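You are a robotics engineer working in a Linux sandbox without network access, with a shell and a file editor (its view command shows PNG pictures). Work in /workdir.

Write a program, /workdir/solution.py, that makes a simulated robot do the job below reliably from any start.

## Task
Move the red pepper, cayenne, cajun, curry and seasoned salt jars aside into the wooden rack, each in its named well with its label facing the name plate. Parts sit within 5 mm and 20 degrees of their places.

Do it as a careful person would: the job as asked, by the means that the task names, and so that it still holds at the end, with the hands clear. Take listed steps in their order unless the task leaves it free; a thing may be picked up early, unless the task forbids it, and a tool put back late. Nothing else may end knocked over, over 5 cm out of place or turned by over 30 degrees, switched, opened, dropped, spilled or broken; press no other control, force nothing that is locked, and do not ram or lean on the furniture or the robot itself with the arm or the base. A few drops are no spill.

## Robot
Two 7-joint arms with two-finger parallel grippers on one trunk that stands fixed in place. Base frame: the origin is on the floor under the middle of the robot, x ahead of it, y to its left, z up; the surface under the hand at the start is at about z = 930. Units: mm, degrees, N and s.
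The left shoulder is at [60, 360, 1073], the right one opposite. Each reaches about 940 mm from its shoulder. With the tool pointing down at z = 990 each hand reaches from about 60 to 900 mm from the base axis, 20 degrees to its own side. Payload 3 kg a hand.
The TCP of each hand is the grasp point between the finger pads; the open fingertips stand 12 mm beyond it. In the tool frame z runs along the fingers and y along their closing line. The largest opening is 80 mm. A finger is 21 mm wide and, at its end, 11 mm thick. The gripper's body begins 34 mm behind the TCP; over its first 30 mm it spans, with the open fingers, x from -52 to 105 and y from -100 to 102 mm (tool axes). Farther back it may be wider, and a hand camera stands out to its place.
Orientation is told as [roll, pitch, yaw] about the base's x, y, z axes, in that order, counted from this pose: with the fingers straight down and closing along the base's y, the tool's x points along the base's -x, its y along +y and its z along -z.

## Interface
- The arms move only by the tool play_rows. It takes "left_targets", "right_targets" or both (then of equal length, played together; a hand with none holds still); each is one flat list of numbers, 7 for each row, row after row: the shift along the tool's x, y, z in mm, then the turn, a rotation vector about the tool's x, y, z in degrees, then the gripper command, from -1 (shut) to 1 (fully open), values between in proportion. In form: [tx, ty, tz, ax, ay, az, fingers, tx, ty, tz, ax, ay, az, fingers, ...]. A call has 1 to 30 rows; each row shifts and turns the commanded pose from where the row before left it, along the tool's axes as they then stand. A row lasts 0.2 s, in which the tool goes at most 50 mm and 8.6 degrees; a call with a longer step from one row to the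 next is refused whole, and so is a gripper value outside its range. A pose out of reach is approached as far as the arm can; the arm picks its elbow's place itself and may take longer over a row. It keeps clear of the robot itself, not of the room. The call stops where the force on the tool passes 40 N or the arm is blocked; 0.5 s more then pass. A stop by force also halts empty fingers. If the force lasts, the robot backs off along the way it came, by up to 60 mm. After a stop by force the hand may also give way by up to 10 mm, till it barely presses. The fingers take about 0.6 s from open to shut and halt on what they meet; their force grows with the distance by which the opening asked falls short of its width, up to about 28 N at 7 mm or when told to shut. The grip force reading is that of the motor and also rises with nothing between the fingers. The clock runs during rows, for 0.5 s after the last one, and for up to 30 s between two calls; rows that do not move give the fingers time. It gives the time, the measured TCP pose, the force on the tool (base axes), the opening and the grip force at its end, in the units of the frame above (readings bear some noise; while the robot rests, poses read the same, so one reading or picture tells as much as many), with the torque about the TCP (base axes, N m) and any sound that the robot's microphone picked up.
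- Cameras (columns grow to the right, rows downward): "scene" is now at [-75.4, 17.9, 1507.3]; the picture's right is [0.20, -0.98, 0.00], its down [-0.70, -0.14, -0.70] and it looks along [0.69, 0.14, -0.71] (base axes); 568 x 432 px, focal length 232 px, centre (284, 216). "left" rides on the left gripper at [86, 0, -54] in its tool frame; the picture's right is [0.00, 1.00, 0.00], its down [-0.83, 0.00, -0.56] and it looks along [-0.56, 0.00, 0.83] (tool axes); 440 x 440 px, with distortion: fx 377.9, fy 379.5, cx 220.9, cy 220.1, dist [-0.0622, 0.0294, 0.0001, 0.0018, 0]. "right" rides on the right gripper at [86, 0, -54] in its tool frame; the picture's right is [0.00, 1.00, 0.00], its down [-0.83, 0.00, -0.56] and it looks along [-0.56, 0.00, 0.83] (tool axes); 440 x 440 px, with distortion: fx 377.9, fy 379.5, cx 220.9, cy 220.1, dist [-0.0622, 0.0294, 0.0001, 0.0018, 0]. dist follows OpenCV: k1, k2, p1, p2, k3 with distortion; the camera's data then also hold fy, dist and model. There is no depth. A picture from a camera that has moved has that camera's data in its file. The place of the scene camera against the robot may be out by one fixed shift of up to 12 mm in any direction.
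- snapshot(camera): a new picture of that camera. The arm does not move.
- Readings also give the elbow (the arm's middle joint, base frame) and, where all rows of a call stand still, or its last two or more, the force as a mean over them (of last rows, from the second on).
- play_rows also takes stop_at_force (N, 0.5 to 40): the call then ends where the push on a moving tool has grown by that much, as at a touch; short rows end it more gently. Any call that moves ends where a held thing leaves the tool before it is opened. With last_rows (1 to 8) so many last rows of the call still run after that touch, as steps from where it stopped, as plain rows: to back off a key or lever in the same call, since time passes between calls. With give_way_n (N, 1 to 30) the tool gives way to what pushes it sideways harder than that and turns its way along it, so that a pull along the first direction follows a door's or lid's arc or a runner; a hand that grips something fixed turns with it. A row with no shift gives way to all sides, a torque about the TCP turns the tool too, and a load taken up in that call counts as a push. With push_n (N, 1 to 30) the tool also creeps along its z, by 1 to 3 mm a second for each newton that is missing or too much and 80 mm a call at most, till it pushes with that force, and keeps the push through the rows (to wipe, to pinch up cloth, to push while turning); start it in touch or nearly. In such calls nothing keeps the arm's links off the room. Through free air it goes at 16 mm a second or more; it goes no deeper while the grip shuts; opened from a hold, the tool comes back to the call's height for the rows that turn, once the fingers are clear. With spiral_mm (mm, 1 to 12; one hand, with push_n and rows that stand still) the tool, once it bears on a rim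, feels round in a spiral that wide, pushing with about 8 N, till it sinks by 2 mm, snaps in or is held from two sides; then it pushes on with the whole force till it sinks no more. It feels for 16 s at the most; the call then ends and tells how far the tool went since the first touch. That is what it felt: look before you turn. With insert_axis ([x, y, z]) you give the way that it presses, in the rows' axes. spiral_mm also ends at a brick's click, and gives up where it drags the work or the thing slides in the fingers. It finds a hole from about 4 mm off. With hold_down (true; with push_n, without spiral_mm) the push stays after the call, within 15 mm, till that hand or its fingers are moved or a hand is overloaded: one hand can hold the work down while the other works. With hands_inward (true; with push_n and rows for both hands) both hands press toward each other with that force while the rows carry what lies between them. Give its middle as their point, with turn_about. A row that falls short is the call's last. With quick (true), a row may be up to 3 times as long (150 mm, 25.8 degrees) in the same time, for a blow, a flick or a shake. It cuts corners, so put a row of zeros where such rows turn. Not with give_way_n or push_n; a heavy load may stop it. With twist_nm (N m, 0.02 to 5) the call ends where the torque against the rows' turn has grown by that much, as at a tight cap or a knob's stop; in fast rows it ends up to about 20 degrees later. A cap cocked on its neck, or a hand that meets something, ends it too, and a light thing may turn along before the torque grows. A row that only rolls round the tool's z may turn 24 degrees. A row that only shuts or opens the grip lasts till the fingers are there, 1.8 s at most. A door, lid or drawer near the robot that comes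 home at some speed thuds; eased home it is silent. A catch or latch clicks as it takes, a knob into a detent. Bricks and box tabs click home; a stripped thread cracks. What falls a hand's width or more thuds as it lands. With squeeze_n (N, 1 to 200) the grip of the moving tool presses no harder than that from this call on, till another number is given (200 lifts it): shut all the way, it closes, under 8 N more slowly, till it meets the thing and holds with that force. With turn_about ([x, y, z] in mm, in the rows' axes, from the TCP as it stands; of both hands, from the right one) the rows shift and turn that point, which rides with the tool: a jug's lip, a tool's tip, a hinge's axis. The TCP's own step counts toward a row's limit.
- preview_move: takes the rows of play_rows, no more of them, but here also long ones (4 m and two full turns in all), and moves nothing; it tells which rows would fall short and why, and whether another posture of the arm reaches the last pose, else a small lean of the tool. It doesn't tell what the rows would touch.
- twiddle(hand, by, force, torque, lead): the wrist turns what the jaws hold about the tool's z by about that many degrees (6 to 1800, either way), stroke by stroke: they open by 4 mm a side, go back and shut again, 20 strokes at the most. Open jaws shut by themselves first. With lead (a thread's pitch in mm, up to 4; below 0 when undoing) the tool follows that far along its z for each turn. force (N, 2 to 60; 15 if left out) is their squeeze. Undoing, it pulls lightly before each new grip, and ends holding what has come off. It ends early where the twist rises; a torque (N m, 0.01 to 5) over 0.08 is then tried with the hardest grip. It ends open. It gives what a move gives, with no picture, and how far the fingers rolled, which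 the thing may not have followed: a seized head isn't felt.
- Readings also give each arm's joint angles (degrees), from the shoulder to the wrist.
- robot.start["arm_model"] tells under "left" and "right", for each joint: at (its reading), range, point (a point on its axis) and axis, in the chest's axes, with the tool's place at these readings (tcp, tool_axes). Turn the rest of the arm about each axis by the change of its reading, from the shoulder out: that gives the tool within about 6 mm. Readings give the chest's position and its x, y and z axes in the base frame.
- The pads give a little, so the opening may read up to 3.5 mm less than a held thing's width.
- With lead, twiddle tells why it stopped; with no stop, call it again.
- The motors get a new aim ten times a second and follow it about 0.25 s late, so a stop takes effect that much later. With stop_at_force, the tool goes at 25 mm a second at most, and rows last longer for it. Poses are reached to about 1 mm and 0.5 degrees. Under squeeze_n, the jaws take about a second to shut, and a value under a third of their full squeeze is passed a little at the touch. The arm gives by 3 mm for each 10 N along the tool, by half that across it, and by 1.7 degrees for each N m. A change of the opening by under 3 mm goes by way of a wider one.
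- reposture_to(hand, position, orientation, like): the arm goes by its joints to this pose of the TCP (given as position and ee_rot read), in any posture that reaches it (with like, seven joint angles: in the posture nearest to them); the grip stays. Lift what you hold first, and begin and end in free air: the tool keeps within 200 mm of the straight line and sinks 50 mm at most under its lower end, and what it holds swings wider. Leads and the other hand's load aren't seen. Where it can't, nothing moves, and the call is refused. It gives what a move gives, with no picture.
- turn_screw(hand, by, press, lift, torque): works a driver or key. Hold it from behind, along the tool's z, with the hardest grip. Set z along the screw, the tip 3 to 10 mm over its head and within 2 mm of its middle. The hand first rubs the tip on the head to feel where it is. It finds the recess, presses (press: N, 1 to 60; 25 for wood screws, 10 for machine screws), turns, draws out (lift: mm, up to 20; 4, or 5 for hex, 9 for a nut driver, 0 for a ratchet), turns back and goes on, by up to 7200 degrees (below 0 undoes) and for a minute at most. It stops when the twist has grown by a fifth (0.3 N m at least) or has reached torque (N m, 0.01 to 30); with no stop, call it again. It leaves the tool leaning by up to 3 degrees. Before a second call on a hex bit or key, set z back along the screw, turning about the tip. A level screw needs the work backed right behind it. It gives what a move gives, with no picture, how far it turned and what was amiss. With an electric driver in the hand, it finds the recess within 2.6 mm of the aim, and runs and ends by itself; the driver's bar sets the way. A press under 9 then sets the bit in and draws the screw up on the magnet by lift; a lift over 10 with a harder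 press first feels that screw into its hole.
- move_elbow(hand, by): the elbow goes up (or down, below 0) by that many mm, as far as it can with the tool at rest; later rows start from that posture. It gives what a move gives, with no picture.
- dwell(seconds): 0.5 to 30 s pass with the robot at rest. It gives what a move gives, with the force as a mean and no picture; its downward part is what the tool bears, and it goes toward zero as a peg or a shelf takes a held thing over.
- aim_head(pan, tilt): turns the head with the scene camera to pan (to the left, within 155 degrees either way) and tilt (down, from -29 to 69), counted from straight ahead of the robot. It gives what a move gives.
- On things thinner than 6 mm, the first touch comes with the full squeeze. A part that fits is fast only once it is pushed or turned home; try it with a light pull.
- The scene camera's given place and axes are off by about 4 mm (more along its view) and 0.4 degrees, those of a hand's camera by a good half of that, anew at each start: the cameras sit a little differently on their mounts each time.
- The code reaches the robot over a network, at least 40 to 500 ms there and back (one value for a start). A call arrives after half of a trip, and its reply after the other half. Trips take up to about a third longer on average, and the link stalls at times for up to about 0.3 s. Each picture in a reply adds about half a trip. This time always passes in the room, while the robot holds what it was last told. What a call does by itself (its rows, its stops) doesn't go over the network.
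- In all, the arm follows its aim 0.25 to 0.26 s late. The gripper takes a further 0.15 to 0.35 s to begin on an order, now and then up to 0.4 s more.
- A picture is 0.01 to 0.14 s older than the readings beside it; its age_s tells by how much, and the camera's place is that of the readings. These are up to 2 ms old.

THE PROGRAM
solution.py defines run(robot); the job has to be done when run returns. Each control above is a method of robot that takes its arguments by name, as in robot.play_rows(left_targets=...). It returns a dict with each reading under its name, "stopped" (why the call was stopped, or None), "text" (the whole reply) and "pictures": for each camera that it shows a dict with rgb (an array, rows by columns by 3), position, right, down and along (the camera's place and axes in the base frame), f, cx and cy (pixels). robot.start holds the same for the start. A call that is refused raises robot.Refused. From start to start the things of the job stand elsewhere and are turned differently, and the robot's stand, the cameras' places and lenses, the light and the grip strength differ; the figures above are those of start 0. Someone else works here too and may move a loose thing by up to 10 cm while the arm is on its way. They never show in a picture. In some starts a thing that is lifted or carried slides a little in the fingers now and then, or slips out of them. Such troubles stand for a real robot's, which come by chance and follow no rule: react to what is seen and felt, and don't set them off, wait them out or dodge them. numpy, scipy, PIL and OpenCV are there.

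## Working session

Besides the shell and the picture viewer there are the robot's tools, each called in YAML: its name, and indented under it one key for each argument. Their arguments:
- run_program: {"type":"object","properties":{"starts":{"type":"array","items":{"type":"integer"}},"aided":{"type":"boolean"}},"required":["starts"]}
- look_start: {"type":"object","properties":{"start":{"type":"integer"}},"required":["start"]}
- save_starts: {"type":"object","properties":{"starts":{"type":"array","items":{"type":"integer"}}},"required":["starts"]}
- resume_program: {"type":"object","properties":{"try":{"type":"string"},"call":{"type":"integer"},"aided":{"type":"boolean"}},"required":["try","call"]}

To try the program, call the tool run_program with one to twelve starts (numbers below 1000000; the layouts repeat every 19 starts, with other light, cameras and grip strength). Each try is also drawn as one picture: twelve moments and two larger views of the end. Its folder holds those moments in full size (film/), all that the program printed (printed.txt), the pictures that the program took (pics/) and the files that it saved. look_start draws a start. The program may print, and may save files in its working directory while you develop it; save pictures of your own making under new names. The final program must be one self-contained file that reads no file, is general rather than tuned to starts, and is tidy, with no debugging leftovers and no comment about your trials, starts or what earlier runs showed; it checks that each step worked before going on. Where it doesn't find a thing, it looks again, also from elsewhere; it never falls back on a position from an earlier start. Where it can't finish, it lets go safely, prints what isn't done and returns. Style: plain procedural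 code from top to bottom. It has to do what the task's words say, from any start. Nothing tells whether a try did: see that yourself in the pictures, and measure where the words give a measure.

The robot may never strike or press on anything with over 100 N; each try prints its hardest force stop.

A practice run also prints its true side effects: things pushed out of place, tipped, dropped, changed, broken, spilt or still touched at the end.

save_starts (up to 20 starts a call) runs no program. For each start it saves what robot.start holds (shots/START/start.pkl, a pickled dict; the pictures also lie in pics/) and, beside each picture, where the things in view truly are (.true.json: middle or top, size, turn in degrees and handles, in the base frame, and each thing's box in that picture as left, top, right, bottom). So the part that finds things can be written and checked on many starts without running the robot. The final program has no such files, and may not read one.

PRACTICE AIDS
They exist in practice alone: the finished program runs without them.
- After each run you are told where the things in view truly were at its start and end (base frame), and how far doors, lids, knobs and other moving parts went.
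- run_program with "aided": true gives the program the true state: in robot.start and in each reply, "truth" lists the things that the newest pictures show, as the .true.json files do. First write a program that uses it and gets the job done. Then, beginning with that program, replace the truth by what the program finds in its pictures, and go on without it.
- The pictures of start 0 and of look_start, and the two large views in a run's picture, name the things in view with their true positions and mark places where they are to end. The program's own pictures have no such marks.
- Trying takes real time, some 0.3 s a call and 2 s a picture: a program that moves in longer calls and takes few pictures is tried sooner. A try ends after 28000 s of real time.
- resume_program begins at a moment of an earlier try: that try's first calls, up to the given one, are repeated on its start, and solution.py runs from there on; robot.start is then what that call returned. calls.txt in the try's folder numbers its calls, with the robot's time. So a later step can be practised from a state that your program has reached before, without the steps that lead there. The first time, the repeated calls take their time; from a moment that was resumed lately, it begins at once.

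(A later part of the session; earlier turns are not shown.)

```bash
cd /workdir && cat src/c_plan.py src/d_robot.py
```

```text
# ---------------------------------------------------------------- tool poses, reach and clearance

def tool_axes(poses):
    """Rotation matrices of tool poses; a positive tilt leans the fingers away from the camera."""
    yaw, tilt = np.radians(np.moveaxis(np.asarray(poses, float)[..., 3:], -1, 0))
    cy, sy, ct, st = np.cos(yaw), np.sin(yaw), np.cos(tilt), np.sin(tilt)
    return np.stack([np.stack([-ct * cy, -sy, st * cy], -1),
                     np.stack([-ct * sy, cy, st * sy], -1),
                     np.stack([-st, 0 * st, -ct], -1)], -2)


def as_pose(position, axes):
    """The tool poses nearest to given positions and rotation matrices."""
    yaw = np.arctan2(-axes[..., 0, 1], axes[..., 1, 1])
    tilt = np.arctan2(-axes[..., 2, 0], -axes[..., 2, 2])
    return np.concatenate([position, np.degrees(np.stack([yaw, tilt], -1))], -1)


def raised(poses, height):
    return poses + np.array([0, 0, height, 0, 0])


def backed_off(poses, distance):
    """Poses drawn back along the fingers."""
    return np.concatenate([poses[..., :3] - distance * tool_axes(poses)[..., 2], poses[..., 3:]], -1)


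def unit(vectors):
    return vectors / (np.linalg.norm(vectors, axis=-1, keepdims=True) + 1e-9)


def dot(a, b):
    return (a * b).sum(-1)


def wrapped(angle, around=0):
    return around + (angle - around + 180) % 360 - 180


def bearing(world, hand, poses):
    """Direction from the shoulder to tool poses."""
    offset = poses[..., :2] - world["shoulder"][hand][:2]
    return np.degrees(np.arctan2(offset[..., 1], offset[..., 0]))


def wound(world, hand, poses):
    """The poses with their yaw taken into the turn that the wrist can make."""
    poses = np.array(poses, float)
    poses[..., 3] = wrapped(poses[..., 3], bearing(world, hand, poses) - 45 * SIDE[hand])
    return poses


def posture(world, hand, poses):
    """Wrist and elbow with the elbow up, and the least slack to a limit of the arm in degrees or mm."""
    upper_arm, forearm, forearm_skew, wrist_back, wrist_aside = 326.6, 392.8, np.radians(12.1), 207, 88
    shoulder, axes = world["shoulder"][hand], tool_axes(poses)
    along = axes[..., 2]
    ahead = unit((poses[..., :3] - shoulder) * [1, 1, 0])
    for _ in range(4):
        aside = unit(ahead - dot(ahead, along)[..., None] * along)
        wrist = poses[..., :3] - wrist_back * along - wrist_aside * aside
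        span = np.linalg.norm(wrist - shoulder, axis=-1)
        out = unit(wrist - shoulder)
        over = unit(UP - out[..., 2:] * out)
        bend = np.arccos(np.clip((span ** 2 + forearm ** 2 - upper_arm ** 2) / (2 * span * forearm), -1, 1))[..., None]
        elbow = wrist - forearm * (np.cos(bend) * out - np.sin(bend) * over)
        ahead = np.cos(bend + forearm_skew) * out - np.sin(bend + forearm_skew) * over
    flex = np.degrees(np.arccos(np.clip(-dot(ahead, along), -1, 1)))
    twist = np.degrees(np.arctan2(-dot(axes[..., 0], np.cross(aside, along)), -dot(axes[..., 0], aside)))
    twist = wrapped(twist, poses[..., 3] - bearing(world, hand, poses))
    slack = np.min([704 - span, np.linalg.norm((wrist - shoulder)[..., :2], axis=-1) - 170, wrist[..., 0] - 150,
                    162 - flex, flex - 10, 150 - abs(twist + 45 * SIDE[hand])], 0)
    return wrist, elbow, slack


def box_points(xs, ys, zs, step):
    """Points on the faces of a box, as rows of x, y, z and a radius of zero."""
    lines = [np.linspace(low, high, int(np.ceil((high - low) / step)) + 1) for low, high in (xs, ys, zs)]
    grid = np.array(list(itertools.product(*lines)))
    outer = ((grid == grid.min(0)) | (grid == grid.max(0))).any(1)
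    return np.pad(grid[outer], ((0, 0), (0, 1)))


HAND_BODY = np.vstack([box_points((-24, 24), (-102, 102), (-100, -34), 24),
                       box_points((-52, -30), (-20, 20), (-100, -55), 24),
                       box_points((70, 112), (-20, 20), (-100, -46), 20),
                       [(0, y, z, 27) for y in (-70, -35, 35, 70) for z in (-110, -140)],
                       [(0, 0, z, 47) for z in range(-140, -290, -35)], [(48, 0, -100, 15)]])


def hand_points(opening):
    """The hand with its fingers at an opening, as rows of x, y, z, radius in tool axes."""
    fingers = [(x, side * (opening / 2 + thick), z, 0) for side in (-1, 1) for x in (-11, 0, 11)
               for z, thick in ((12, 0), (12, 12), (0, 13), (-10, 14), (-20, 20), (-30, 26))]
    return np.vstack([HAND_BODY, fingers])


def jar_points(name, place):
    """Points round a jar, as rows of x, y, z, radius."""
    angle = np.arange(0, 2 * np.pi, np.pi / 6)
    rings = [np.column_stack([r * np.cos(angle), r * np.sin(angle), 0 * angle + z])
             for r, low, high in JARS[name]["bulk"] for z in np.linspace(low, high, 4)]
    return np.pad(np.vstack(rings + [np.zeros(3)]) @ place[0].T + place[1], ((0, 0), (0, 1)))


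def jar_distance(name, place, points):
    offset = points - place[1]
    along = offset @ place[0][:, 2]
    across = np.sqrt(np.maximum(dot(offset, offset) - along ** 2, 0))
    gaps = [(across - r, abs(along - (low + high) / 2) - (high - low) / 2) for r, low, high in JARS[name]["bulk"]]
    return np.min([np.hypot(np.maximum(a, 0), np.maximum(b, 0)) + np.minimum(np.maximum(a, b), 0) for a, b in gaps], 0)


def rack_distance(place, points):
    beyond = abs((points - place[1]) @ place[0] - RACK_SIZE * UP / 2) - RACK_SIZE / 2
    return np.linalg.norm(np.maximum(beyond, 0), axis=-1) + np.minimum(beyond.max(-1), 0)


def map_clutter(world):
    """Keep the distance to all that the height map shows besides the known jars and the rack.

    Space that no view saw counts as filled up to the height of the solid things near it.
    """
    top, under_free = world["map"]["top"], world["map"]["under_free"]
    for name, place in world["places"].items():
        cells = level_grid(place[1][2] + 20)
        gap = jar_distance(name, place, cells) if name in JARS else rack_distance(place, cells)
        own_top = place[1][2] + (JARS[name]["height"] if name in JARS else RACK_SIZE[2])
        for heights in (top, under_free):
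            heights[(gap < 4) | ((gap < 20) & (heights < own_top + 25))] = COUNTER
    solid = ndimage.grey_opening(top, 2)
    heights = np.maximum(solid, np.minimum(under_free, ndimage.maximum_filter(solid, 25) + 15))
    heights = ndimage.grey_opening(np.where(heights > COUNTER + 30, heights, COUNTER), 2)
    world["clutter"] = ndimage.distance_transform_edt(GRID_Z[:, None, None] > heights, CELL).astype(np.float32)


def distance(world, points, but=()):
    """Distance of points from the clutter and from the known things, except those named."""
    cells = (points[..., ::-1] - [GRID_Z[0], GRID_Y[0], GRID_X[0]]) / CELL
    gap = ndimage.map_coordinates(world["clutter"], np.moveaxis(cells, -1, 0), order=1, mode="nearest") - 3
    gap = gap + np.maximum(points[..., 2] - GRID_Z[-1], 0)
    for name, place in world["places"].items():
        if name not in but:
            gap = np.minimum(gap, jar_distance(name, place, points) if name in JARS else rack_distance(place, points))
    return gap


def clearance(world, hand, poses, parts, but=()):
    """Least gap between the arm with the given tool parts and the room, for each pose."""
    points = poses[:, None, :3] + np.einsum("nij,pj->npi", tool_axes(poses), parts[:, :3])
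    gaps = np.minimum(distance(world, points, but), points[..., 2] - COUNTER) - parts[:, 3]
    wrist, elbow, _ = posture(world, hand, poses)
    links = wrist[:, None] + np.linspace(0, 0.6, 5)[:, None] * (elbow - wrist)[:, None]
    return np.minimum(gaps.min(1), distance(world, links, but).min(1) - 75)


# ---------------------------------------------------------------- planning

def travel(start, goal):
    """Length of a move in mm, counting a degree as 3 mm."""
    step = goal - start
    return max(np.linalg.norm(step[:3]), 3 * np.linalg.norm(step[3:]))


def passable(world, hand, path, parts, margin, but):
    """Whether the arm can follow straight moves through the poses with a margin all round."""
    poses = np.vstack([np.linspace(a, b, int(travel(a, b) / 14) + 2) for a, b in zip(path, path[1:])])
    slack = posture(world, hand, poses)[2]
    if slack.min() < min(0, slack[0] - 1, slack[-1] - 1):
        return False
    return all(clearance(world, hand, part, parts, but).min() >= margin for part in (poses[::4], poses))


def route(world, hand, start, goal, parts, but=(), climb=1.0):
    """Poses from start to goal that keep clear, short and low ones first; None if there is no way."""
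    ends = clearance(world, hand, np.array([start, goal]), parts, but).min()
    level = max(start[2], goal[2])
    paths = [[start, goal]]
    for height in level + np.array([0, 40, 90, 150, 220, 300]):
        first, last = raised(start, height - start[2]), raised(goal, height - goal[2])
        paths.append([start, first, last, goal])
        for x, y, part in itertools.product(range(350, 700, 75), range(-450, 560, 100), (0, 0.5, 1)):
            via = np.array([x, y, height, *(first + part * (last - first))[3:]])
            paths += [[start, first, via, last, goal], [start, via, goal]]
            if part != 0.5:
                paths.append([start, first, via, np.array([x, y, height, *(last + first - via)[3:]]), last, goal])
    paths.sort(key=lambda path: sum(map(travel, path, path[1:])) + 10 * len(path)
               + climb * (max(pose[2] for pose in path) - level))
    for margin in (min(18, ends - 1), min(8, ends - 2)):
        for path in paths[:1500]:
            if passable(world, hand, path, parts, margin, but):
                return [b for a, b in zip(path, path[1:]) if travel(a, b) > 0.01]
    return None


def well_place(world, name):
    """Where a jar is to end."""
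    rotation, foot = world["places"]["rack"]
    return rotation, foot + rotation @ [WELL_ROW, JARS[name]["well"], WELL_FLOOR]


def grips(name, place):
    """Tool poses that take a jar by its lid, the closing line level and across the jar."""
    axis = place[0][:, 2]
    heading = np.degrees(np.arctan2(axis[1], axis[0]))
    yaws = np.arange(0, 360, 7.5) if axis[2] > 0.99 else heading + np.array([0, 180])
    tilts = (-45, -30, -15, 0, 12, 24, 36, 48, 60) if axis[2] > 0.99 else np.arange(-60, 61, 7.5)
    poses = np.array([(0, 0, 0, yaw, tilt) for yaw in yaws for tilt in tilts], float)
    axes = tool_axes(poses)
    depth = JARS[name]["tips"] + 12 * abs(axes[..., 2] @ axis) + 10.5 * abs(axes[..., 0] @ axis)
    poses[:, :3] = place[1] + depth[:, None] * axis
    return poses


def in_hand(arm, place):
    """A place as seen in an arm's tool axes."""
    return arm["axes"].T @ place[0], (place[1] - arm["pose"][:3]) @ arm["axes"]


def carried(arm, hold):
    """Where a jar is that an arm holds in a given way."""
    return arm["axes"] @ hold[0], arm["pose"][:3] + arm["axes"] @ hold[1]


def delivered(poses, place, goal):
    """The tool poses that take a jar, held at `poses` in its place, to a goal."""
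    rotation = goal[0] @ place[0].T
    return as_pose((poses[..., :3] - place[1]) @ rotation.T + goal[1], rotation @ tool_axes(poses))


def station_cost(world, hand, name, poses, opening):
    """How awkward it is to take or leave a jar with the hand at each of the poses."""
    stages = [poses, raised(poses, 20), raised(poses, LIFT), backed_off(poses, 30), backed_off(poses, STAND_OFF)]
    slack = np.min([posture(world, hand, stage)[2] for stage in stages], 0)
    cost = np.full(len(poses), np.inf)
    able = (slack > 0) & (abs(poses[:, 4]) < 62)
    if able.any():
        gap = np.min([clearance(world, hand, stage[able], hand_points(opening), [name]) for stage in stages], 0)
        tilt = poses[able, 4]
        cost[able] = (np.where(gap > 2.5, 3 * np.exp((2.5 - np.minimum(gap, 40)) / 8), np.inf)
                      + 1.5 * np.exp(-slack[able] / 12) + np.square((tilt - 4) / np.where(tilt < 4, 30, 42)))
    return cost


def best_leg(world, name, goals):
    """The least awkward way for one hand to take a jar to one of the goals: cost, hand, grip, goal."""
    place, best = world["places"][name], (np.inf, None, None, None)
    for hand in SIDE:
        picks = wound(world, hand, grips(name, place))
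        costs = station_cost(world, hand, name, picks, JARS[name]["lid"] + GRIP_PLAY)
        picks, costs = picks[costs < np.inf], costs[costs < np.inf]
        for goal in goals if len(picks) else ():
            drops = wound(world, hand, delivered(picks, place, goal))
            total = costs + station_cost(world, hand, name, drops, JARS[name]["lid"] + RELEASE_PLAY)
            total += abs(drops[:, 3] - picks[:, 3]) / 600 + np.linalg.norm(goal[1] - place[1]) / 1000
            if total.min() < best[0]:
                best = total.min(), hand, picks[total.argmin()], goal
    return best


def resting_places(world, name):
    """Places for a jar on roomy spots of bare counter where both hands can work."""
    cells = level_grid(COUNTER)
    x, y = cells[..., 0], cells[..., 1]
    room = distance(world, cells + 20 * UP, [name])
    room = np.minimum(room, ndimage.distance_transform_edt(world["map"]["bare"] | (room < 30), CELL))
    reach = np.maximum(*[np.hypot(x - shoulder[0], y - shoulder[1]) for shoulder in world["shoulder"].values()])
    score = np.minimum(room, 110) - 0.6 * np.maximum(reach - 620, 0) - np.maximum(400 - x, 0) - abs(y) / 20
    return [place for cell in peaks(score, 3, 50) if room[cell] > JARS[name]["bulk"][0][0] + 15
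            for place in spun((np.eye(3), cells[cell]), 90)]


def plan_leg(world, name, rested):
    """The cost, hand, grip and goal of a jar's next leg: to its well, or first to a spot on the counter."""
    direct = best_leg(world, name, [well_place(world, name)])
    if direct[0] < (EASY_LEG if not rested else np.inf):
        return direct
    detour = best_leg(world, name, resting_places(world, name))
    return direct if direct[0] < detour[0] + 1.5 else detour


def viewpoint(world, target, hands, span, headings, but):
    """A hand and tool pose whose camera has a clear, slanting view of a point, across earlier headings."""
    best = (np.inf, None, None)
    for hand in hands:
        poses = np.array([(0, 0, 0, yaw, tilt) for yaw in range(0, 360, 15) for tilt in (-10, 5, 20)] * 2, float)
        spans = np.repeat([span, 1.35 * span], len(poses) // 2)
        axes = tool_axes(poses)
        eyes = target - spans[:, None] * (axes @ CAMERA_ALONG)
        poses[:, :3] = eyes - axes @ CAMERA_PLACE
        poses = wound(world, hand, poses)
        sight = target + np.linspace(0.1, 0.7, 10)[:, None] * (eyes - target)[:, None]
        cost = (np.exp(-np.minimum(distance(world, sight, but).min(1), 60) / 20) * 3
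                + np.square((poses[:, 4] - 8) / 25) + spans / span + 0.3 * hands.index(hand)
                + np.linalg.norm((poses - world["arms"][hand]["pose"])[:, 3:], axis=1) / 200)
        for heading in headings:
            apart = wrapped(poses[:, 3] - heading)
            cost += np.square(np.cos(np.radians(apart))) + 2 * np.exp(-np.square(apart / 40))
        cost[(posture(world, hand, poses)[2] < 10) | (clearance(world, hand, poses, hand_points(80)) < 30)] = np.inf
        if cost.min() < best[0]:
            best = cost.min(), hand, poses[cost.argmin()]
    return best[1:]


# ---------------------------------------------------------------- moving the arms

class Setback(Exception):
    """A step did not work out; the job goes on from what is seen next."""


def note(world, reply):
    """Take over the readings of a reply."""
    for hand, arm in world["arms"].items():
        if f"{hand}_position" in reply:
            axes = Rotation.from_euler("xyz", reply[f"{hand}_ee_rot"], degrees=True).as_matrix() * [-1, 1, -1]
            offset = world["cameras"][hand]["errors"][6:] if world["cameras"] else np.zeros(3)
            pose = as_pose(reply[f"{hand}_position"] + offset, axes)
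            twist = SIDE[hand] * reply[f"{hand}_joint angles"][6]
            pose[3] = wrapped(pose[3], bearing(world, hand, pose) + twist)
            arm.update(pose=pose, axes=axes, opening=reply[f"{hand}_opening"], elbow=np.array(reply[f"{hand}_elbow"]))
            if arm["jar"]:
                world["places"][arm["jar"]] = carried(arm, arm["hold"])
    return reply


def play(world, hand, rows, **options):
    """Play rows of shift and turn with the fingers as last told; true if nothing stopped them."""
    arm = world["arms"][hand]
    targets = [float(value) for row in rows for value in (*row, arm["grip"])]
    reply = note(world, world["robot"].play_rows(**{f"{hand}_targets": targets}, **options))
    if arm["jar"] and arm["opening"] < JARS[arm["jar"]]["lid"] - 12:
        name, arm["jar"] = arm["jar"], None
        rotation, foot = world["places"][name]
        world["places"][name] = upright((rotation, np.array([*foot[:2], COUNTER])))
        raise Setback(f"the {name} jar is no longer in the fingers")
    return not reply["stopped"] and "stopped in row" not in reply["text"]


def slide(world, hand, goal, pace=30, **options):
    """One straight, eased move from the measured pose; true if nothing stopped it.

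    A turn of under a degree is left out, as plain shifts are the more exact.
    """
    arm = world["arms"][hand]
    step = goal - arm["pose"]
    length = max(np.linalg.norm(step[:3]) / pace, np.linalg.norm(step[3:]) / 7.5)
    if length > 25:
        return slide(world, hand, goal - step / 2, pace, **options) and slide(world, hand, goal, pace, **options)
    count = int(np.ceil(length)) + 2
    shares = np.minimum(np.minimum(np.arange(count), np.arange(count)[::-1]) + 1, 3)
    poses = arm["pose"] + np.cumsum([0, *shares])[:, None] / shares.sum() * step
    axes = tool_axes(poses)
    axes[:1 if np.linalg.norm(step[3:]) > 1 else None] = arm["axes"]
    rows = [(*(poses[i + 1, :3] - poses[i, :3]) @ axes[i],
             *Rotation.from_matrix(axes[i].T @ axes[i + 1]).as_rotvec(degrees=True)) for i in range(count)]
    return play(world, hand, rows + [np.zeros(6)] * 3, **options)


def reach(world, hand, goal, pace=30, within=4.0, **options):
    """Move straight to a pose and make sure that the hand got there."""
    for _ in range(4):
        if not slide(world, hand, goal, pace, **options):
            raise Setback(f"the {hand} hand met something on its way")
        miss = goal - world["arms"][hand]["pose"]
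        if np.linalg.norm(miss[:3]) < within and np.linalg.norm(miss[3:]) < 2:
            return
    if travel(0, miss) > 6:
        raise Setback(f"the {hand} hand fell short")


def set_fingers(world, hand, opening):
    """Open the fingers to a width, or shut them with 0."""
    world["arms"][hand]["grip"] = opening / 40 - 1
    play(world, hand, [np.zeros(6)] * 3)


def lift_elbow(world, hand):
    """Raise an elbow that has sunk below the posture that the planning counts on."""
    arm = world["arms"][hand]
    sag = posture(world, hand, arm["pose"])[1][2] - arm["elbow"][2]
    if sag > 40:
        note(world, world["robot"].move_elbow(hand=hand, by=float(sag)))


def go(world, hand, goal):
    """Take a hand, with what it holds, to a pose by a clear way."""
    arm = world["arms"][hand]
    parts, held = hand_points(arm["opening"]), [arm["jar"]] if arm["jar"] else []
    if held:
        parts = np.vstack([parts, jar_points(arm["jar"], arm["hold"])])
    path = route(world, hand, arm["pose"], goal, parts, held, 3 if held else 0)
    if path is None:
        raise Setback(f"the {hand} hand has no clear way")
    for pose in path:
        reach(world, hand, pose, 24 if held else 40)
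    lift_elbow(world, hand)


def mirrored(pose, hand):
    """A pose of the left hand for either hand."""
    return np.array(pose, float) * [1, SIDE[hand], 1, SIDE[hand], 1]


def rest(world, hand):
    """Take a hand up and aside."""
    if travel(world["arms"][hand]["pose"], mirrored(REST, hand)) > 20:
        go(world, hand, mirrored(REST, hand))


def make_room(world, hand):
    """Take the other hand out of this one's way."""
    rest(world, "left" if hand == "right" else "right")


def snap(world, hand):
    """A new view from a hand's camera, calibrated once that is possible."""
    picture = world["robot"].snapshot(camera=hand)["pictures"][hand]
    view = make_view(picture, hand, world["arms"][hand]["opening"])
    return developed(view, world["cameras"][hand]) if world["cameras"] else view
```

```bash
cd /workdir && cat src/e_job.py src/z_dev.py dev/build.py
```

```text
# ---------------------------------------------------------------- looking

def unhidden(world, name, view):
    """The view without what other jars take up in front of a thing."""
    ranges = {other: np.linalg.norm((place[1] - view["eye"])[:2]) for other, place in world["places"].items()}
    free = view["free"].copy()
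    for other in JARS.keys() & ranges.keys():
        points = jar_points(other, world["places"][other])[:, :3]
        ahead = ((points - view["eye"]) @ view["axes"][2]).min() > 20
        if ahead and (name == "rack" or ranges[other] < ranges.get(name, 0)):
            outline = cv2.convexHull(np.rint(project(view, points)).astype(np.int32))
            cv2.polylines(cv2.fillConvexPoly(free, outline, 0), [outline], True, 0, 7)
    return dict(view, free=free)


def guesses_for(world, name, views):
    """Sets of guesses at a thing's place, the likelier kinds first."""
    model, last = world["models"][name], world["places"].get(name)
    if last:
        yield [spun(last) if name in JARS else [last]]
    if name == "rack":
        yield [[place] for place in rack_spots(model, views)]
        return
    top, radius = COUNTER + RACK_SIZE[2], JARS[name]["bulk"][0][0]
    on_rack = rack_distance(world["places"]["rack"], level_grid(top)) < 15
    yield [spun((np.eye(3), spot)) for spot in jar_spots(model, views, COUNTER, ~on_rack)]
    yield [fallen(model, spot + radius * UP, [90]) for spot in jar_spots(model, views, COUNTER, ~on_rack, True)]
    yield ([spun(well_place(world, other)) for other in JARS]
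           + [spun((np.eye(3), spot)) for spot in jar_spots(model, views, top, on_rack)])
    yield [fallen(model, spot + radius * UP, [30, 60, 90]) for spot in jar_spots(model, views, top, on_rack, True)]


def find(world, name, views):
    """Search views for a thing and take over its place; the fit, or None."""
    views = [unhidden(world, name, view) for view in views]
    for groups in guesses_for(world, name, views):
        fit = best_of(world["models"][name], views, groups)
        if fit:
            settle(world, name, fit["place"])
            return fit
    return None


def settle(world, name, place):
    """Take over a thing's place; jars that stand in the rack go with it."""
    places = world["places"]
    if name == "rack" and name in places:
        rotation = place[0] @ places[name][0].T
        for jar in [jar for jar in JARS if seated(world, jar)]:
            places[jar] = rotation @ places[jar][0], place[1] + rotation @ (places[jar][1] - places[name][1])
    places[name] = place


def seated(world, name):
    """Whether a jar was last seen in its well with its label to the name plate."""
    return name in world["places"] and alike(world["places"][name], well_place(world, name), 4, 10)


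def confirm(world, name, view):
    """Whether a view shows a thing where it is thought to be; if so, take over its slight shift."""
    model, place = world["models"][name], world["places"][name]
    judge = make_judge(model, [unhidden(world, name, view)], place, 0.7)
    seen = polish(model, judge, place, freedoms(model, place)[:2], 1.5, 0.003)
    there = judge(seen) > CONVINCING and alike(seen, place, 4, 1)
    if there:
        settle(world, name, seen)
    return there


def sweep(world, offsets):
    """Views from all survey stations of both hands, at each of some sideways offsets."""
    views = []
    for hand in SIDE:
        for station in STATIONS:
            pose = mirrored(station, hand)
            for offset in offsets:
                reach(world, hand, pose - [*tool_axes(pose)[:, 1] * offset * SIDE[hand], 0, 0], 40)
                views.append(snap(world, hand))
        reach(world, hand, mirrored(REST, hand), 40)
    return views


def survey(world):
    """Calibrate the cameras, find the rack and the jars, and map the rest."""
    for hand, arm in world["arms"].items():
        reach(world, hand, raised(arm["pose"], REST[2] - arm["pose"][2]), 40)
        reach(world, hand, mirrored(REST, hand), 40)
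    views = sweep(world, (0, STEREO_BASE))
    world["cameras"] = calibrate(views[::2])
    views = [developed(view, world["cameras"][view["hand"]]) for view in views]
    world["map"] = height_map(zip(views[::2], views[1::2]))
    if not find(world, "rack", views[::2]):
        map_clutter(world)
        locate(world, "rack", list(SIDE))
    for name in JARS:
        find(world, name, views[::2])
    map_clutter(world)


def look(world, name, hands, span, headings):
    """A view of where a thing is thought to be, from another side than the headings used so far."""
    target = middle_of(world["models"][name], world["places"][name])
    hand, pose = viewpoint(world, target, hands, span, headings, [name])
    if hand is None:
        raise Setback(f"there is no clear view of the {name}")
    make_room(world, hand)
    go(world, hand, pose)
    headings.append(pose[3])
    return snap(world, hand)


def locate(world, name, hands):
    """Look at a thing, from other sides and all over the counter if need be, till a view bears out its place."""
    views, headings, fit = [], [], True
    for attempt in range(9):
        before = world["places"].get(name)
        swept = before is None or (attempt % 4 == 3 and not fit)
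        if swept:
            for hand in SIDE:
                rest(world, hand)
            views = sweep(world, [STEREO_BASE * (attempt % 3 - 1)])
        else:
            views = views[-1:] + [look(world, name, hands, 290 if fit and name in JARS else 400, headings)]
        fit = find(world, name, views)
        if fit and not swept and fit["lead"] > 0.1 and alike(fit["place"], before, 3, 5):
            return
        if fit:
            map_clutter(world)
        elif swept and attempt > 1:
            break
    raise Setback(f"the {name} is not to be found")


def check_hold(world, hand):
    """See whether the held jar has slid or swung between the pads, and take that over; gives the view."""
    arm, view = world["arms"][hand], snap(world, hand)
    model, place = world["models"][arm["jar"]], carried(arm, arm["hold"])
    x, y, z = arm["axes"].T
    swing = np.cross(y, middle_of(model, place) - arm["pose"][:3]) * np.pi / 180
    ways = np.array([[*x, 0, 0, 0], [*z, 0, 0, 0], [*swing, *y], [0, 0, 0, *place[0][:, 2]]])
    rough, fine = (make_judge(model, [view], place, smear) for smear in (2.5, 0.7))
    guesses = [nudged(model, place, [aside, down, degrees, 0] @ ways)
               for aside in (-6, 0, 6) for down in range(-4, 20, 4) for degrees in range(-32, 33, 4)]
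    starts = [place, polish(model, rough, max(guesses, key=rough), ways, 2.5, 0.001)]
    near, far = (polish(model, fine, start, ways, 0.8, 0.003) for start in starts)
    slid = far if fine(far) > fine(near) + 0.08 else near
    if fine(slid) > max(CONVINCING, fine(place) + 0.05):
        arm["hold"], world["places"][arm["jar"]] = in_hand(arm, slid), slid
    return view


# ---------------------------------------------------------------- handling the jars

def follow(world, hand, name, grip):
    """Look at a jar that is about to be gripped; the grip, shifted as far as the jar is seen to be."""
    before = world["places"][name][1]
    if not confirm(world, name, snap(world, hand)):
        raise Setback(f"the {name} jar is not where it was")
    return grip + [*(world["places"][name][1] - before), 0, 0]


def pick_up(world, hand, name, grip):
    """Grip a jar by its lid and lift it."""
    arm = world["arms"][hand]
    make_room(world, hand)
    set_fingers(world, hand, JARS[name]["lid"] + GRIP_PLAY)
    go(world, hand, backed_off(grip, STAND_OFF))
    grip = follow(world, hand, name, grip)
    arm["low"] = True
    reach(world, hand, grip, 10, 1.5, stop_at_force=5)
    follow(world, hand, name, grip)
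    set_fingers(world, hand, 0)
    if abs(arm["opening"] - JARS[name]["lid"]) > 4:
        raise Setback(f"the fingers did not close on the {name} jar")
    confirm(world, name, snap(world, hand))
    arm["jar"], arm["hold"] = name, in_hand(arm, world["places"][name])
    reach(world, hand, raised(arm["pose"], LIFT), 15)
    check_hold(world, hand)


def over(world, hand, goal, height):
    """The pose that puts the held jar at a height over a goal."""
    arm = world["arms"][hand]
    rotation = goal[0] @ carried(arm, arm["hold"])[0].T
    pose = wound(world, hand, as_pose(goal[1], rotation @ arm["axes"]))
    pose[:3] = goal[1] + height * UP - tool_axes(pose) @ arm["hold"][1]
    return pose


def shifted_to(arm, foot):
    """The pose that brings the held jar's foot to a point by a shift alone."""
    return arm["pose"] + [*(foot - carried(arm, arm["hold"])[1]), 0, 0]


def draw_back(world, hand):
    """Open the fingers a little, take the hand clear of what it worked on, and open them fully."""
    arm = world["arms"][hand]
    arm["jar"] = None
    if arm["grip"] == -1 and arm["opening"] > 5:
        set_fingers(world, hand, min(arm["opening"] + RELEASE_PLAY, 80))
    reach(world, hand, backed_off(arm["pose"], STAND_OFF), 15)
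    arm["low"] = False
    set_fingers(world, hand, 80)


def lower(world, hand, foot):
    """Lower the held jar by touch; true if its foot got all the way down to a point."""
    arm = world["arms"][hand]
    for force in (5, 10):
        slide(world, hand, shifted_to(arm, foot - 6 * UP), 4, stop_at_force=force)
        short = (carried(arm, arm["hold"])[1] - foot)[2]
        if short < 3 or short > RACK_SIZE[2] - WELL_FLOOR - 3:
            break
    return short < 3


def put_down(world, hand, goal):
    """Carry the held jar to a goal, lower it until it stands, and let go.

    If it meets a well's rim, it is lifted, looked at afresh and tried a little to each side.
    """
    arm = world["arms"][hand]
    name, hover = arm["jar"], COUNTER + LIFT - goal[1][2]
    go(world, hand, over(world, hand, goal, hover))
    for aside in 2.5 * np.array([[0, 0, 0], [0, 0, 0], [1, 0, 0], [-1, 0, 0], [0, 1, 0], [0, -1, 0]]):
        view = check_hold(world, hand)
        if goal[1][2] > COUNTER:
            if not confirm(world, "rack", view):
                raise Setback("the rack is not where it was")
            goal = well_place(world, name)
        if travel(arm["pose"], over(world, hand, goal, hover)) > 5:
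            go(world, hand, over(world, hand, goal, hover))
        reach(world, hand, shifted_to(arm, goal[1] + aside + (hover - 10) * UP), 10, 0.5, stop_at_force=5)
        if lower(world, hand, goal[1] + aside):
            world["places"][name] = upright(world["places"][name])
            return draw_back(world, hand)
        reach(world, hand, shifted_to(arm, goal[1] + aside + hover * UP), 10)
    raise Setback(f"the {name} jar does not go down")


def recover(world):
    """Stand a jar that is still held on the counter, and take the hands clear."""
    for hand, arm in world["arms"].items():
        if arm["jar"]:
            goals = resting_places(world, arm["jar"])
            poses = np.reshape([over(world, hand, goal, 0) for goal in goals], (-1, 5))
            costs = station_cost(world, hand, arm["jar"], poses, arm["opening"] + RELEASE_PLAY)
            if not np.isfinite(costs).any():
                raise Setback(f"there is no room to set the {arm['jar']} jar down")
            put_down(world, hand, goals[costs.argmin()])
        if arm["low"]:
            draw_back(world, hand)
        if arm["grip"] < 1:
            set_fingers(world, hand, 80)


def move_jar(world, name, limit):
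    """Take a jar to its well leg by leg, afresh after each setback, unless a leg would cost over a limit."""
    rested = False
    for _ in range(6):
        try:
            recover(world)
            planned = name in world["places"] and plan_leg(world, name, rested)[1]
            hands = sorted(SIDE, key=lambda hand: hand != planned)
            locate(world, "rack", hands)
            locate(world, name, hands)
            if seated(world, name):
                return
            cost, hand, grip, goal = plan_leg(world, name, rested)
            if not cost < limit:
                return
            pick_up(world, hand, name, grip)
            put_down(world, hand, goal)
            if confirm(world, name, snap(world, hand)) and seated(world, name):
                return
            rested = True
        except Setback as setback:
            print(f"{name}: {setback}")


def inspect(world):
    """Look at the rack and at each jar once more; the names of the jars that are not in place."""
    recover(world)
    locate(world, "rack", list(SIDE))
    undone = []
    for name in JARS:
        try:
            locate(world, name, list(SIDE))
        except Setback as setback:
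            print(setback)
            world["places"].pop(name, None)
        if not seated(world, name):
            undone.append(name)
    return undone


def run(robot):
    world = dict(robot=robot, cameras=None, places={}, models={name: make_model(name) for name in ("rack", *JARS)},
                 arms={hand: dict(grip=1.0, jar=None, low=False) for hand in SIDE},
                 shoulder={hand: np.add(robot.start["chest position"], robot.start["arm_model"][hand]["point"][0])
                           for hand in SIDE})
    note(world, robot.start)
    survey(world)
    undone = list(JARS)
    for _ in range(3):
        for limit in (EASY_LEG, np.inf):
            for name in undone:
                if not seated(world, name):
                    move_jar(world, name, limit)
        undone = inspect(world)
        if not undone:
            break
    for hand in SIDE:
        rest(world, hand)
    print("Not in place: " + ", ".join(undone) if undone else "All five jars are in their wells.")


# ================= development wrapper (not part of the final program) =================
import pickle as _pickle, sys as _sys, time as _time, traceback as _tb
np.set_printoptions(linewidth=200, suppress=True, precision=1)
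_TRUE = {'red pepper': 'red pepper jar', 'cayenne': 'cayenne pepper jar', 'cajun': 'cajun seasoning jar',
         'curry': 'curry powder jar', 'seasoned salt': 'seasoned salt jar', 'rack': 'wooden spice rack'}
_OUT = []; _print = print


def print(*a):
    _OUT.append(f'[#{_W["w"]["robot"].n if _W else 0}] ' + ' '.join(map(str, a)))


_LOG = dict(views=[], calls=[]); _T = {}; _W = {}


def _true_place(name):
    t = _T.get(_TRUE[name])
    if t is None: return None
    if t['tilt'] > 3 and name in JARS:
        lid = _T.get(_TRUE[name] + (' cap' if 'salt' in name else ' lid'))
        a = unit(np.array(lid['centre']) - t['centre'])
        R = Rotation.align_vectors([a], [UP])[0].as_matrix() @ turn(UP, t['yaw'] - 90)
        return R, np.array(t['centre']) - a * (JARS[name]['height'] - 3.5) / 2
    return turn(UP, t['yaw'] - 90), np.array(t['centre'][:2] + [t['foot_top_z'][0]], float)


class _Spy:
    def __init__(self, robot): self.robot = robot; self.start = robot.start; self.Refused = robot.Refused; self.n = 0; self.t = 0
    def __getattr__(self, key):
        def call(**kw):
            r = getattr(self.robot, key)(**kw); self.n += 1; self.t = r.get('time', self.t)
            for t in r.get('truth') or []:
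                if t['name'] == 'butter block': continue
                old = _T.get(t['name']); _T[t['name']] = t
                held = [_TRUE[a['jar']] for a in _W['w']['arms'].values() if a['jar']] if _W else []
                if old and not t['name'].endswith(('lid', 'cap')) and t['name'] not in held and np.linalg.norm(np.subtract(old['centre'], t['centre'])) > 8:
                    print('TRUTH moved', t['name'], old['centre'], '->', t['centre'], 'tilt', t['tilt'])
            if key != 'snapshot':
                last = r['text'].strip().split('\n')[-1]
                _LOG['calls'].append((self.n, key, {k: v for k, v in kw.items() if 'targets' not in k}, {k: v for k, v in r.items() if k not in ('pictures', 'truth')}))
                if (r.get('stopped') or 'short' in r['text'] or 'sound' in r['text'] or 'stopped' in r['text']) and 'as was asked' not in last or key != 'play_rows':
                    print('  ', key, kw.get('by', ''), last[:160], [l for l in r['text'].split('\n') if 'sound' in l])
            return r
        return call


def _wrap(name, after):
    inner = globals()[name]
    def outer(*a, **k):
        return after(inner, *a, **k)
    globals()[name] = outer


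def _note(inner, world, reply):
    _W['w'] = world
    return inner(world, reply)


def _snap(inner, world, hand):
    v = inner(world, hand); arm = world['arms'][hand]
    stack = [f.name for f in _tb.extract_stack() if not f.name.startswith('_') and f.name != 'outer']
    _LOG['views'].append(dict(n=world['robot'].n, hand=hand, rgb=v['rgb'], axes=v['axes'], eye=v['eye'], raw='colour' not in v, why=stack[stack.index('run') + 1:] if 'run' in stack else stack,
                              arm={k: x for k, x in arm.items()}, truth=dict(_T), places=dict(world['places'])))
    return v


def _err(name, place):
    true = _true_place(name) if _T else None
    if true is None: return np.zeros(6)
    return np.r_[place[1] - true[1], Rotation.from_matrix(place[0] @ true[0].T).as_rotvec(degrees=True)]


def _find(inner, world, name, views):
    t = _time.process_time(); r = inner(world, name, views); t = _time.process_time() - t
    if r is None: print('find', name, len(views), 'NONE', f'{t:.0f}s')
    else:
        e = _err(name, r['place']); odd = abs(e[:3]).max() > 2.2 or abs(e[3:]).max() > 4 or r['rating'] < 0.95 or r['lead'] < .1 or r['place'][0][2, 2] < .9999
        print('find' + ' ODD' * bool(odd), name, len(views), f"{r['rating']:.2f} lead {r['lead']:.2f}", e, f'{t:.0f}s', r['place'][1] if odd else '')
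    return r


def _confirm(inner, world, name, view):
    r = inner(world, name, view); e = _err(name, world['places'][name])
    rating = make_judge(world['models'][name], [unhidden(world, name, view)], world['places'][name], .7)(world['places'][name])
    odd = not r or rating < 0.95 or abs(e[:3]).max() > 2.2 or abs(e[3:]).max() > 4
    print('confirm' + ' ODD' * bool(odd), name, r, f'{rating:.2f}', e)
    return r


def _plan(inner, world, name, rested):
    r = inner(world, name, rested)
    print('plan', name, f'{r[0]:.1f}', r[1], r[2], None if r[3] is None else r[3][1])
    return r


def _hold(inner, world, hand):
    arm = world['arms'][hand]; old = carried(arm, arm['hold'])
    r = inner(world, hand); new = carried(arm, arm['hold']); e = _err(arm['jar'], new)
    changed = np.linalg.norm(new[1] - old[1]) > 0
    print('hold' + ' ODD' * bool(changed or abs(e[:3]).max() > 2.2 or abs(e[3:]).max() > 4), arm['jar'], *(['CHANGED from', _err(arm['jar'], old), 'to'] if changed else []), e)
    return r


def _lower(inner, world, hand, foot):
    r = inner(world, hand, foot); arm = world['arms'][hand]
    print('lowered' + ' ODD' * (not r), r, carried(arm, arm['hold'])[1] - foot)
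    return r


for _n, _f in dict(check_hold=_hold, lower=_lower, note=_note, snap=_snap, find=_find, confirm=_confirm, plan_leg=_plan).items(): _wrap(_n, _f)
_run = run


def run(robot):
    _T.update({t['name']: t for t in robot.start.get('truth') or []})
    spy = _Spy(robot); t0 = _time.process_time()
    try:
        _run(spy)
    except Exception:
        print(_tb.format_exc())
    finally:
        w = _W.get('w', {})
        if _T and 'rack' in w.get('places', {}): print('END', *[_err(n, well_place(dict(places=dict(rack=_true_place('rack'))), n))[[0, 1, 2, 5]] for n in JARS])
        print('calls', spy.n, 'pictures', len(_LOG['views']), 'sim', spy.t, 'cpu', round(_time.process_time() - t0))
        _pickle.dump(dict(_LOG, cameras=w.get('cameras'), map=w.get('map'), places=w.get('places')), open('log.pkl', 'wb'))
        open('log.txt', 'w').write('\n'.join(_OUT) + '\n'); _print(_OUT[-1])
import sys,glob,pickle,base64,textwrap,numpy as np,cv2
def build(dev=False,out='/workdir/solution.py'):
    tex=pickle.load(open('/workdir/dev/tex.pkl','rb'))
    s=''.join(open(f).read() for f in sorted(glob.glob('/workdir/src/[a-y]_*.py')))
    s+='\n\n# ---------------------------------------------------------------- surface pictures (PNG, log colours)\n\nSURFACES = {\n'
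    for n,t in tex.items():
        q=np.clip(np.rint(t*np.array([70.,120,120])/2)*2+128,0,255).astype('u1')
        b=base64.b64encode(cv2.imencode('.png',q,[cv2.IMWRITE_PNG_COMPRESSION,9])[1].tobytes()).decode()
        s+=f'    "{n}": """\n'+'\n'.join(textwrap.wrap(b,116))+'""",\n'
    s+='}\n'
    if dev: s+=open('/workdir/src/z_dev.py').read()
    open(out,'w').write(s)
if __name__=='__main__':
    build(False,'/workdir/dev/sol.py')
    if 'dev' in sys.argv: build(True)
    if 'final' in sys.argv: build(False)
```

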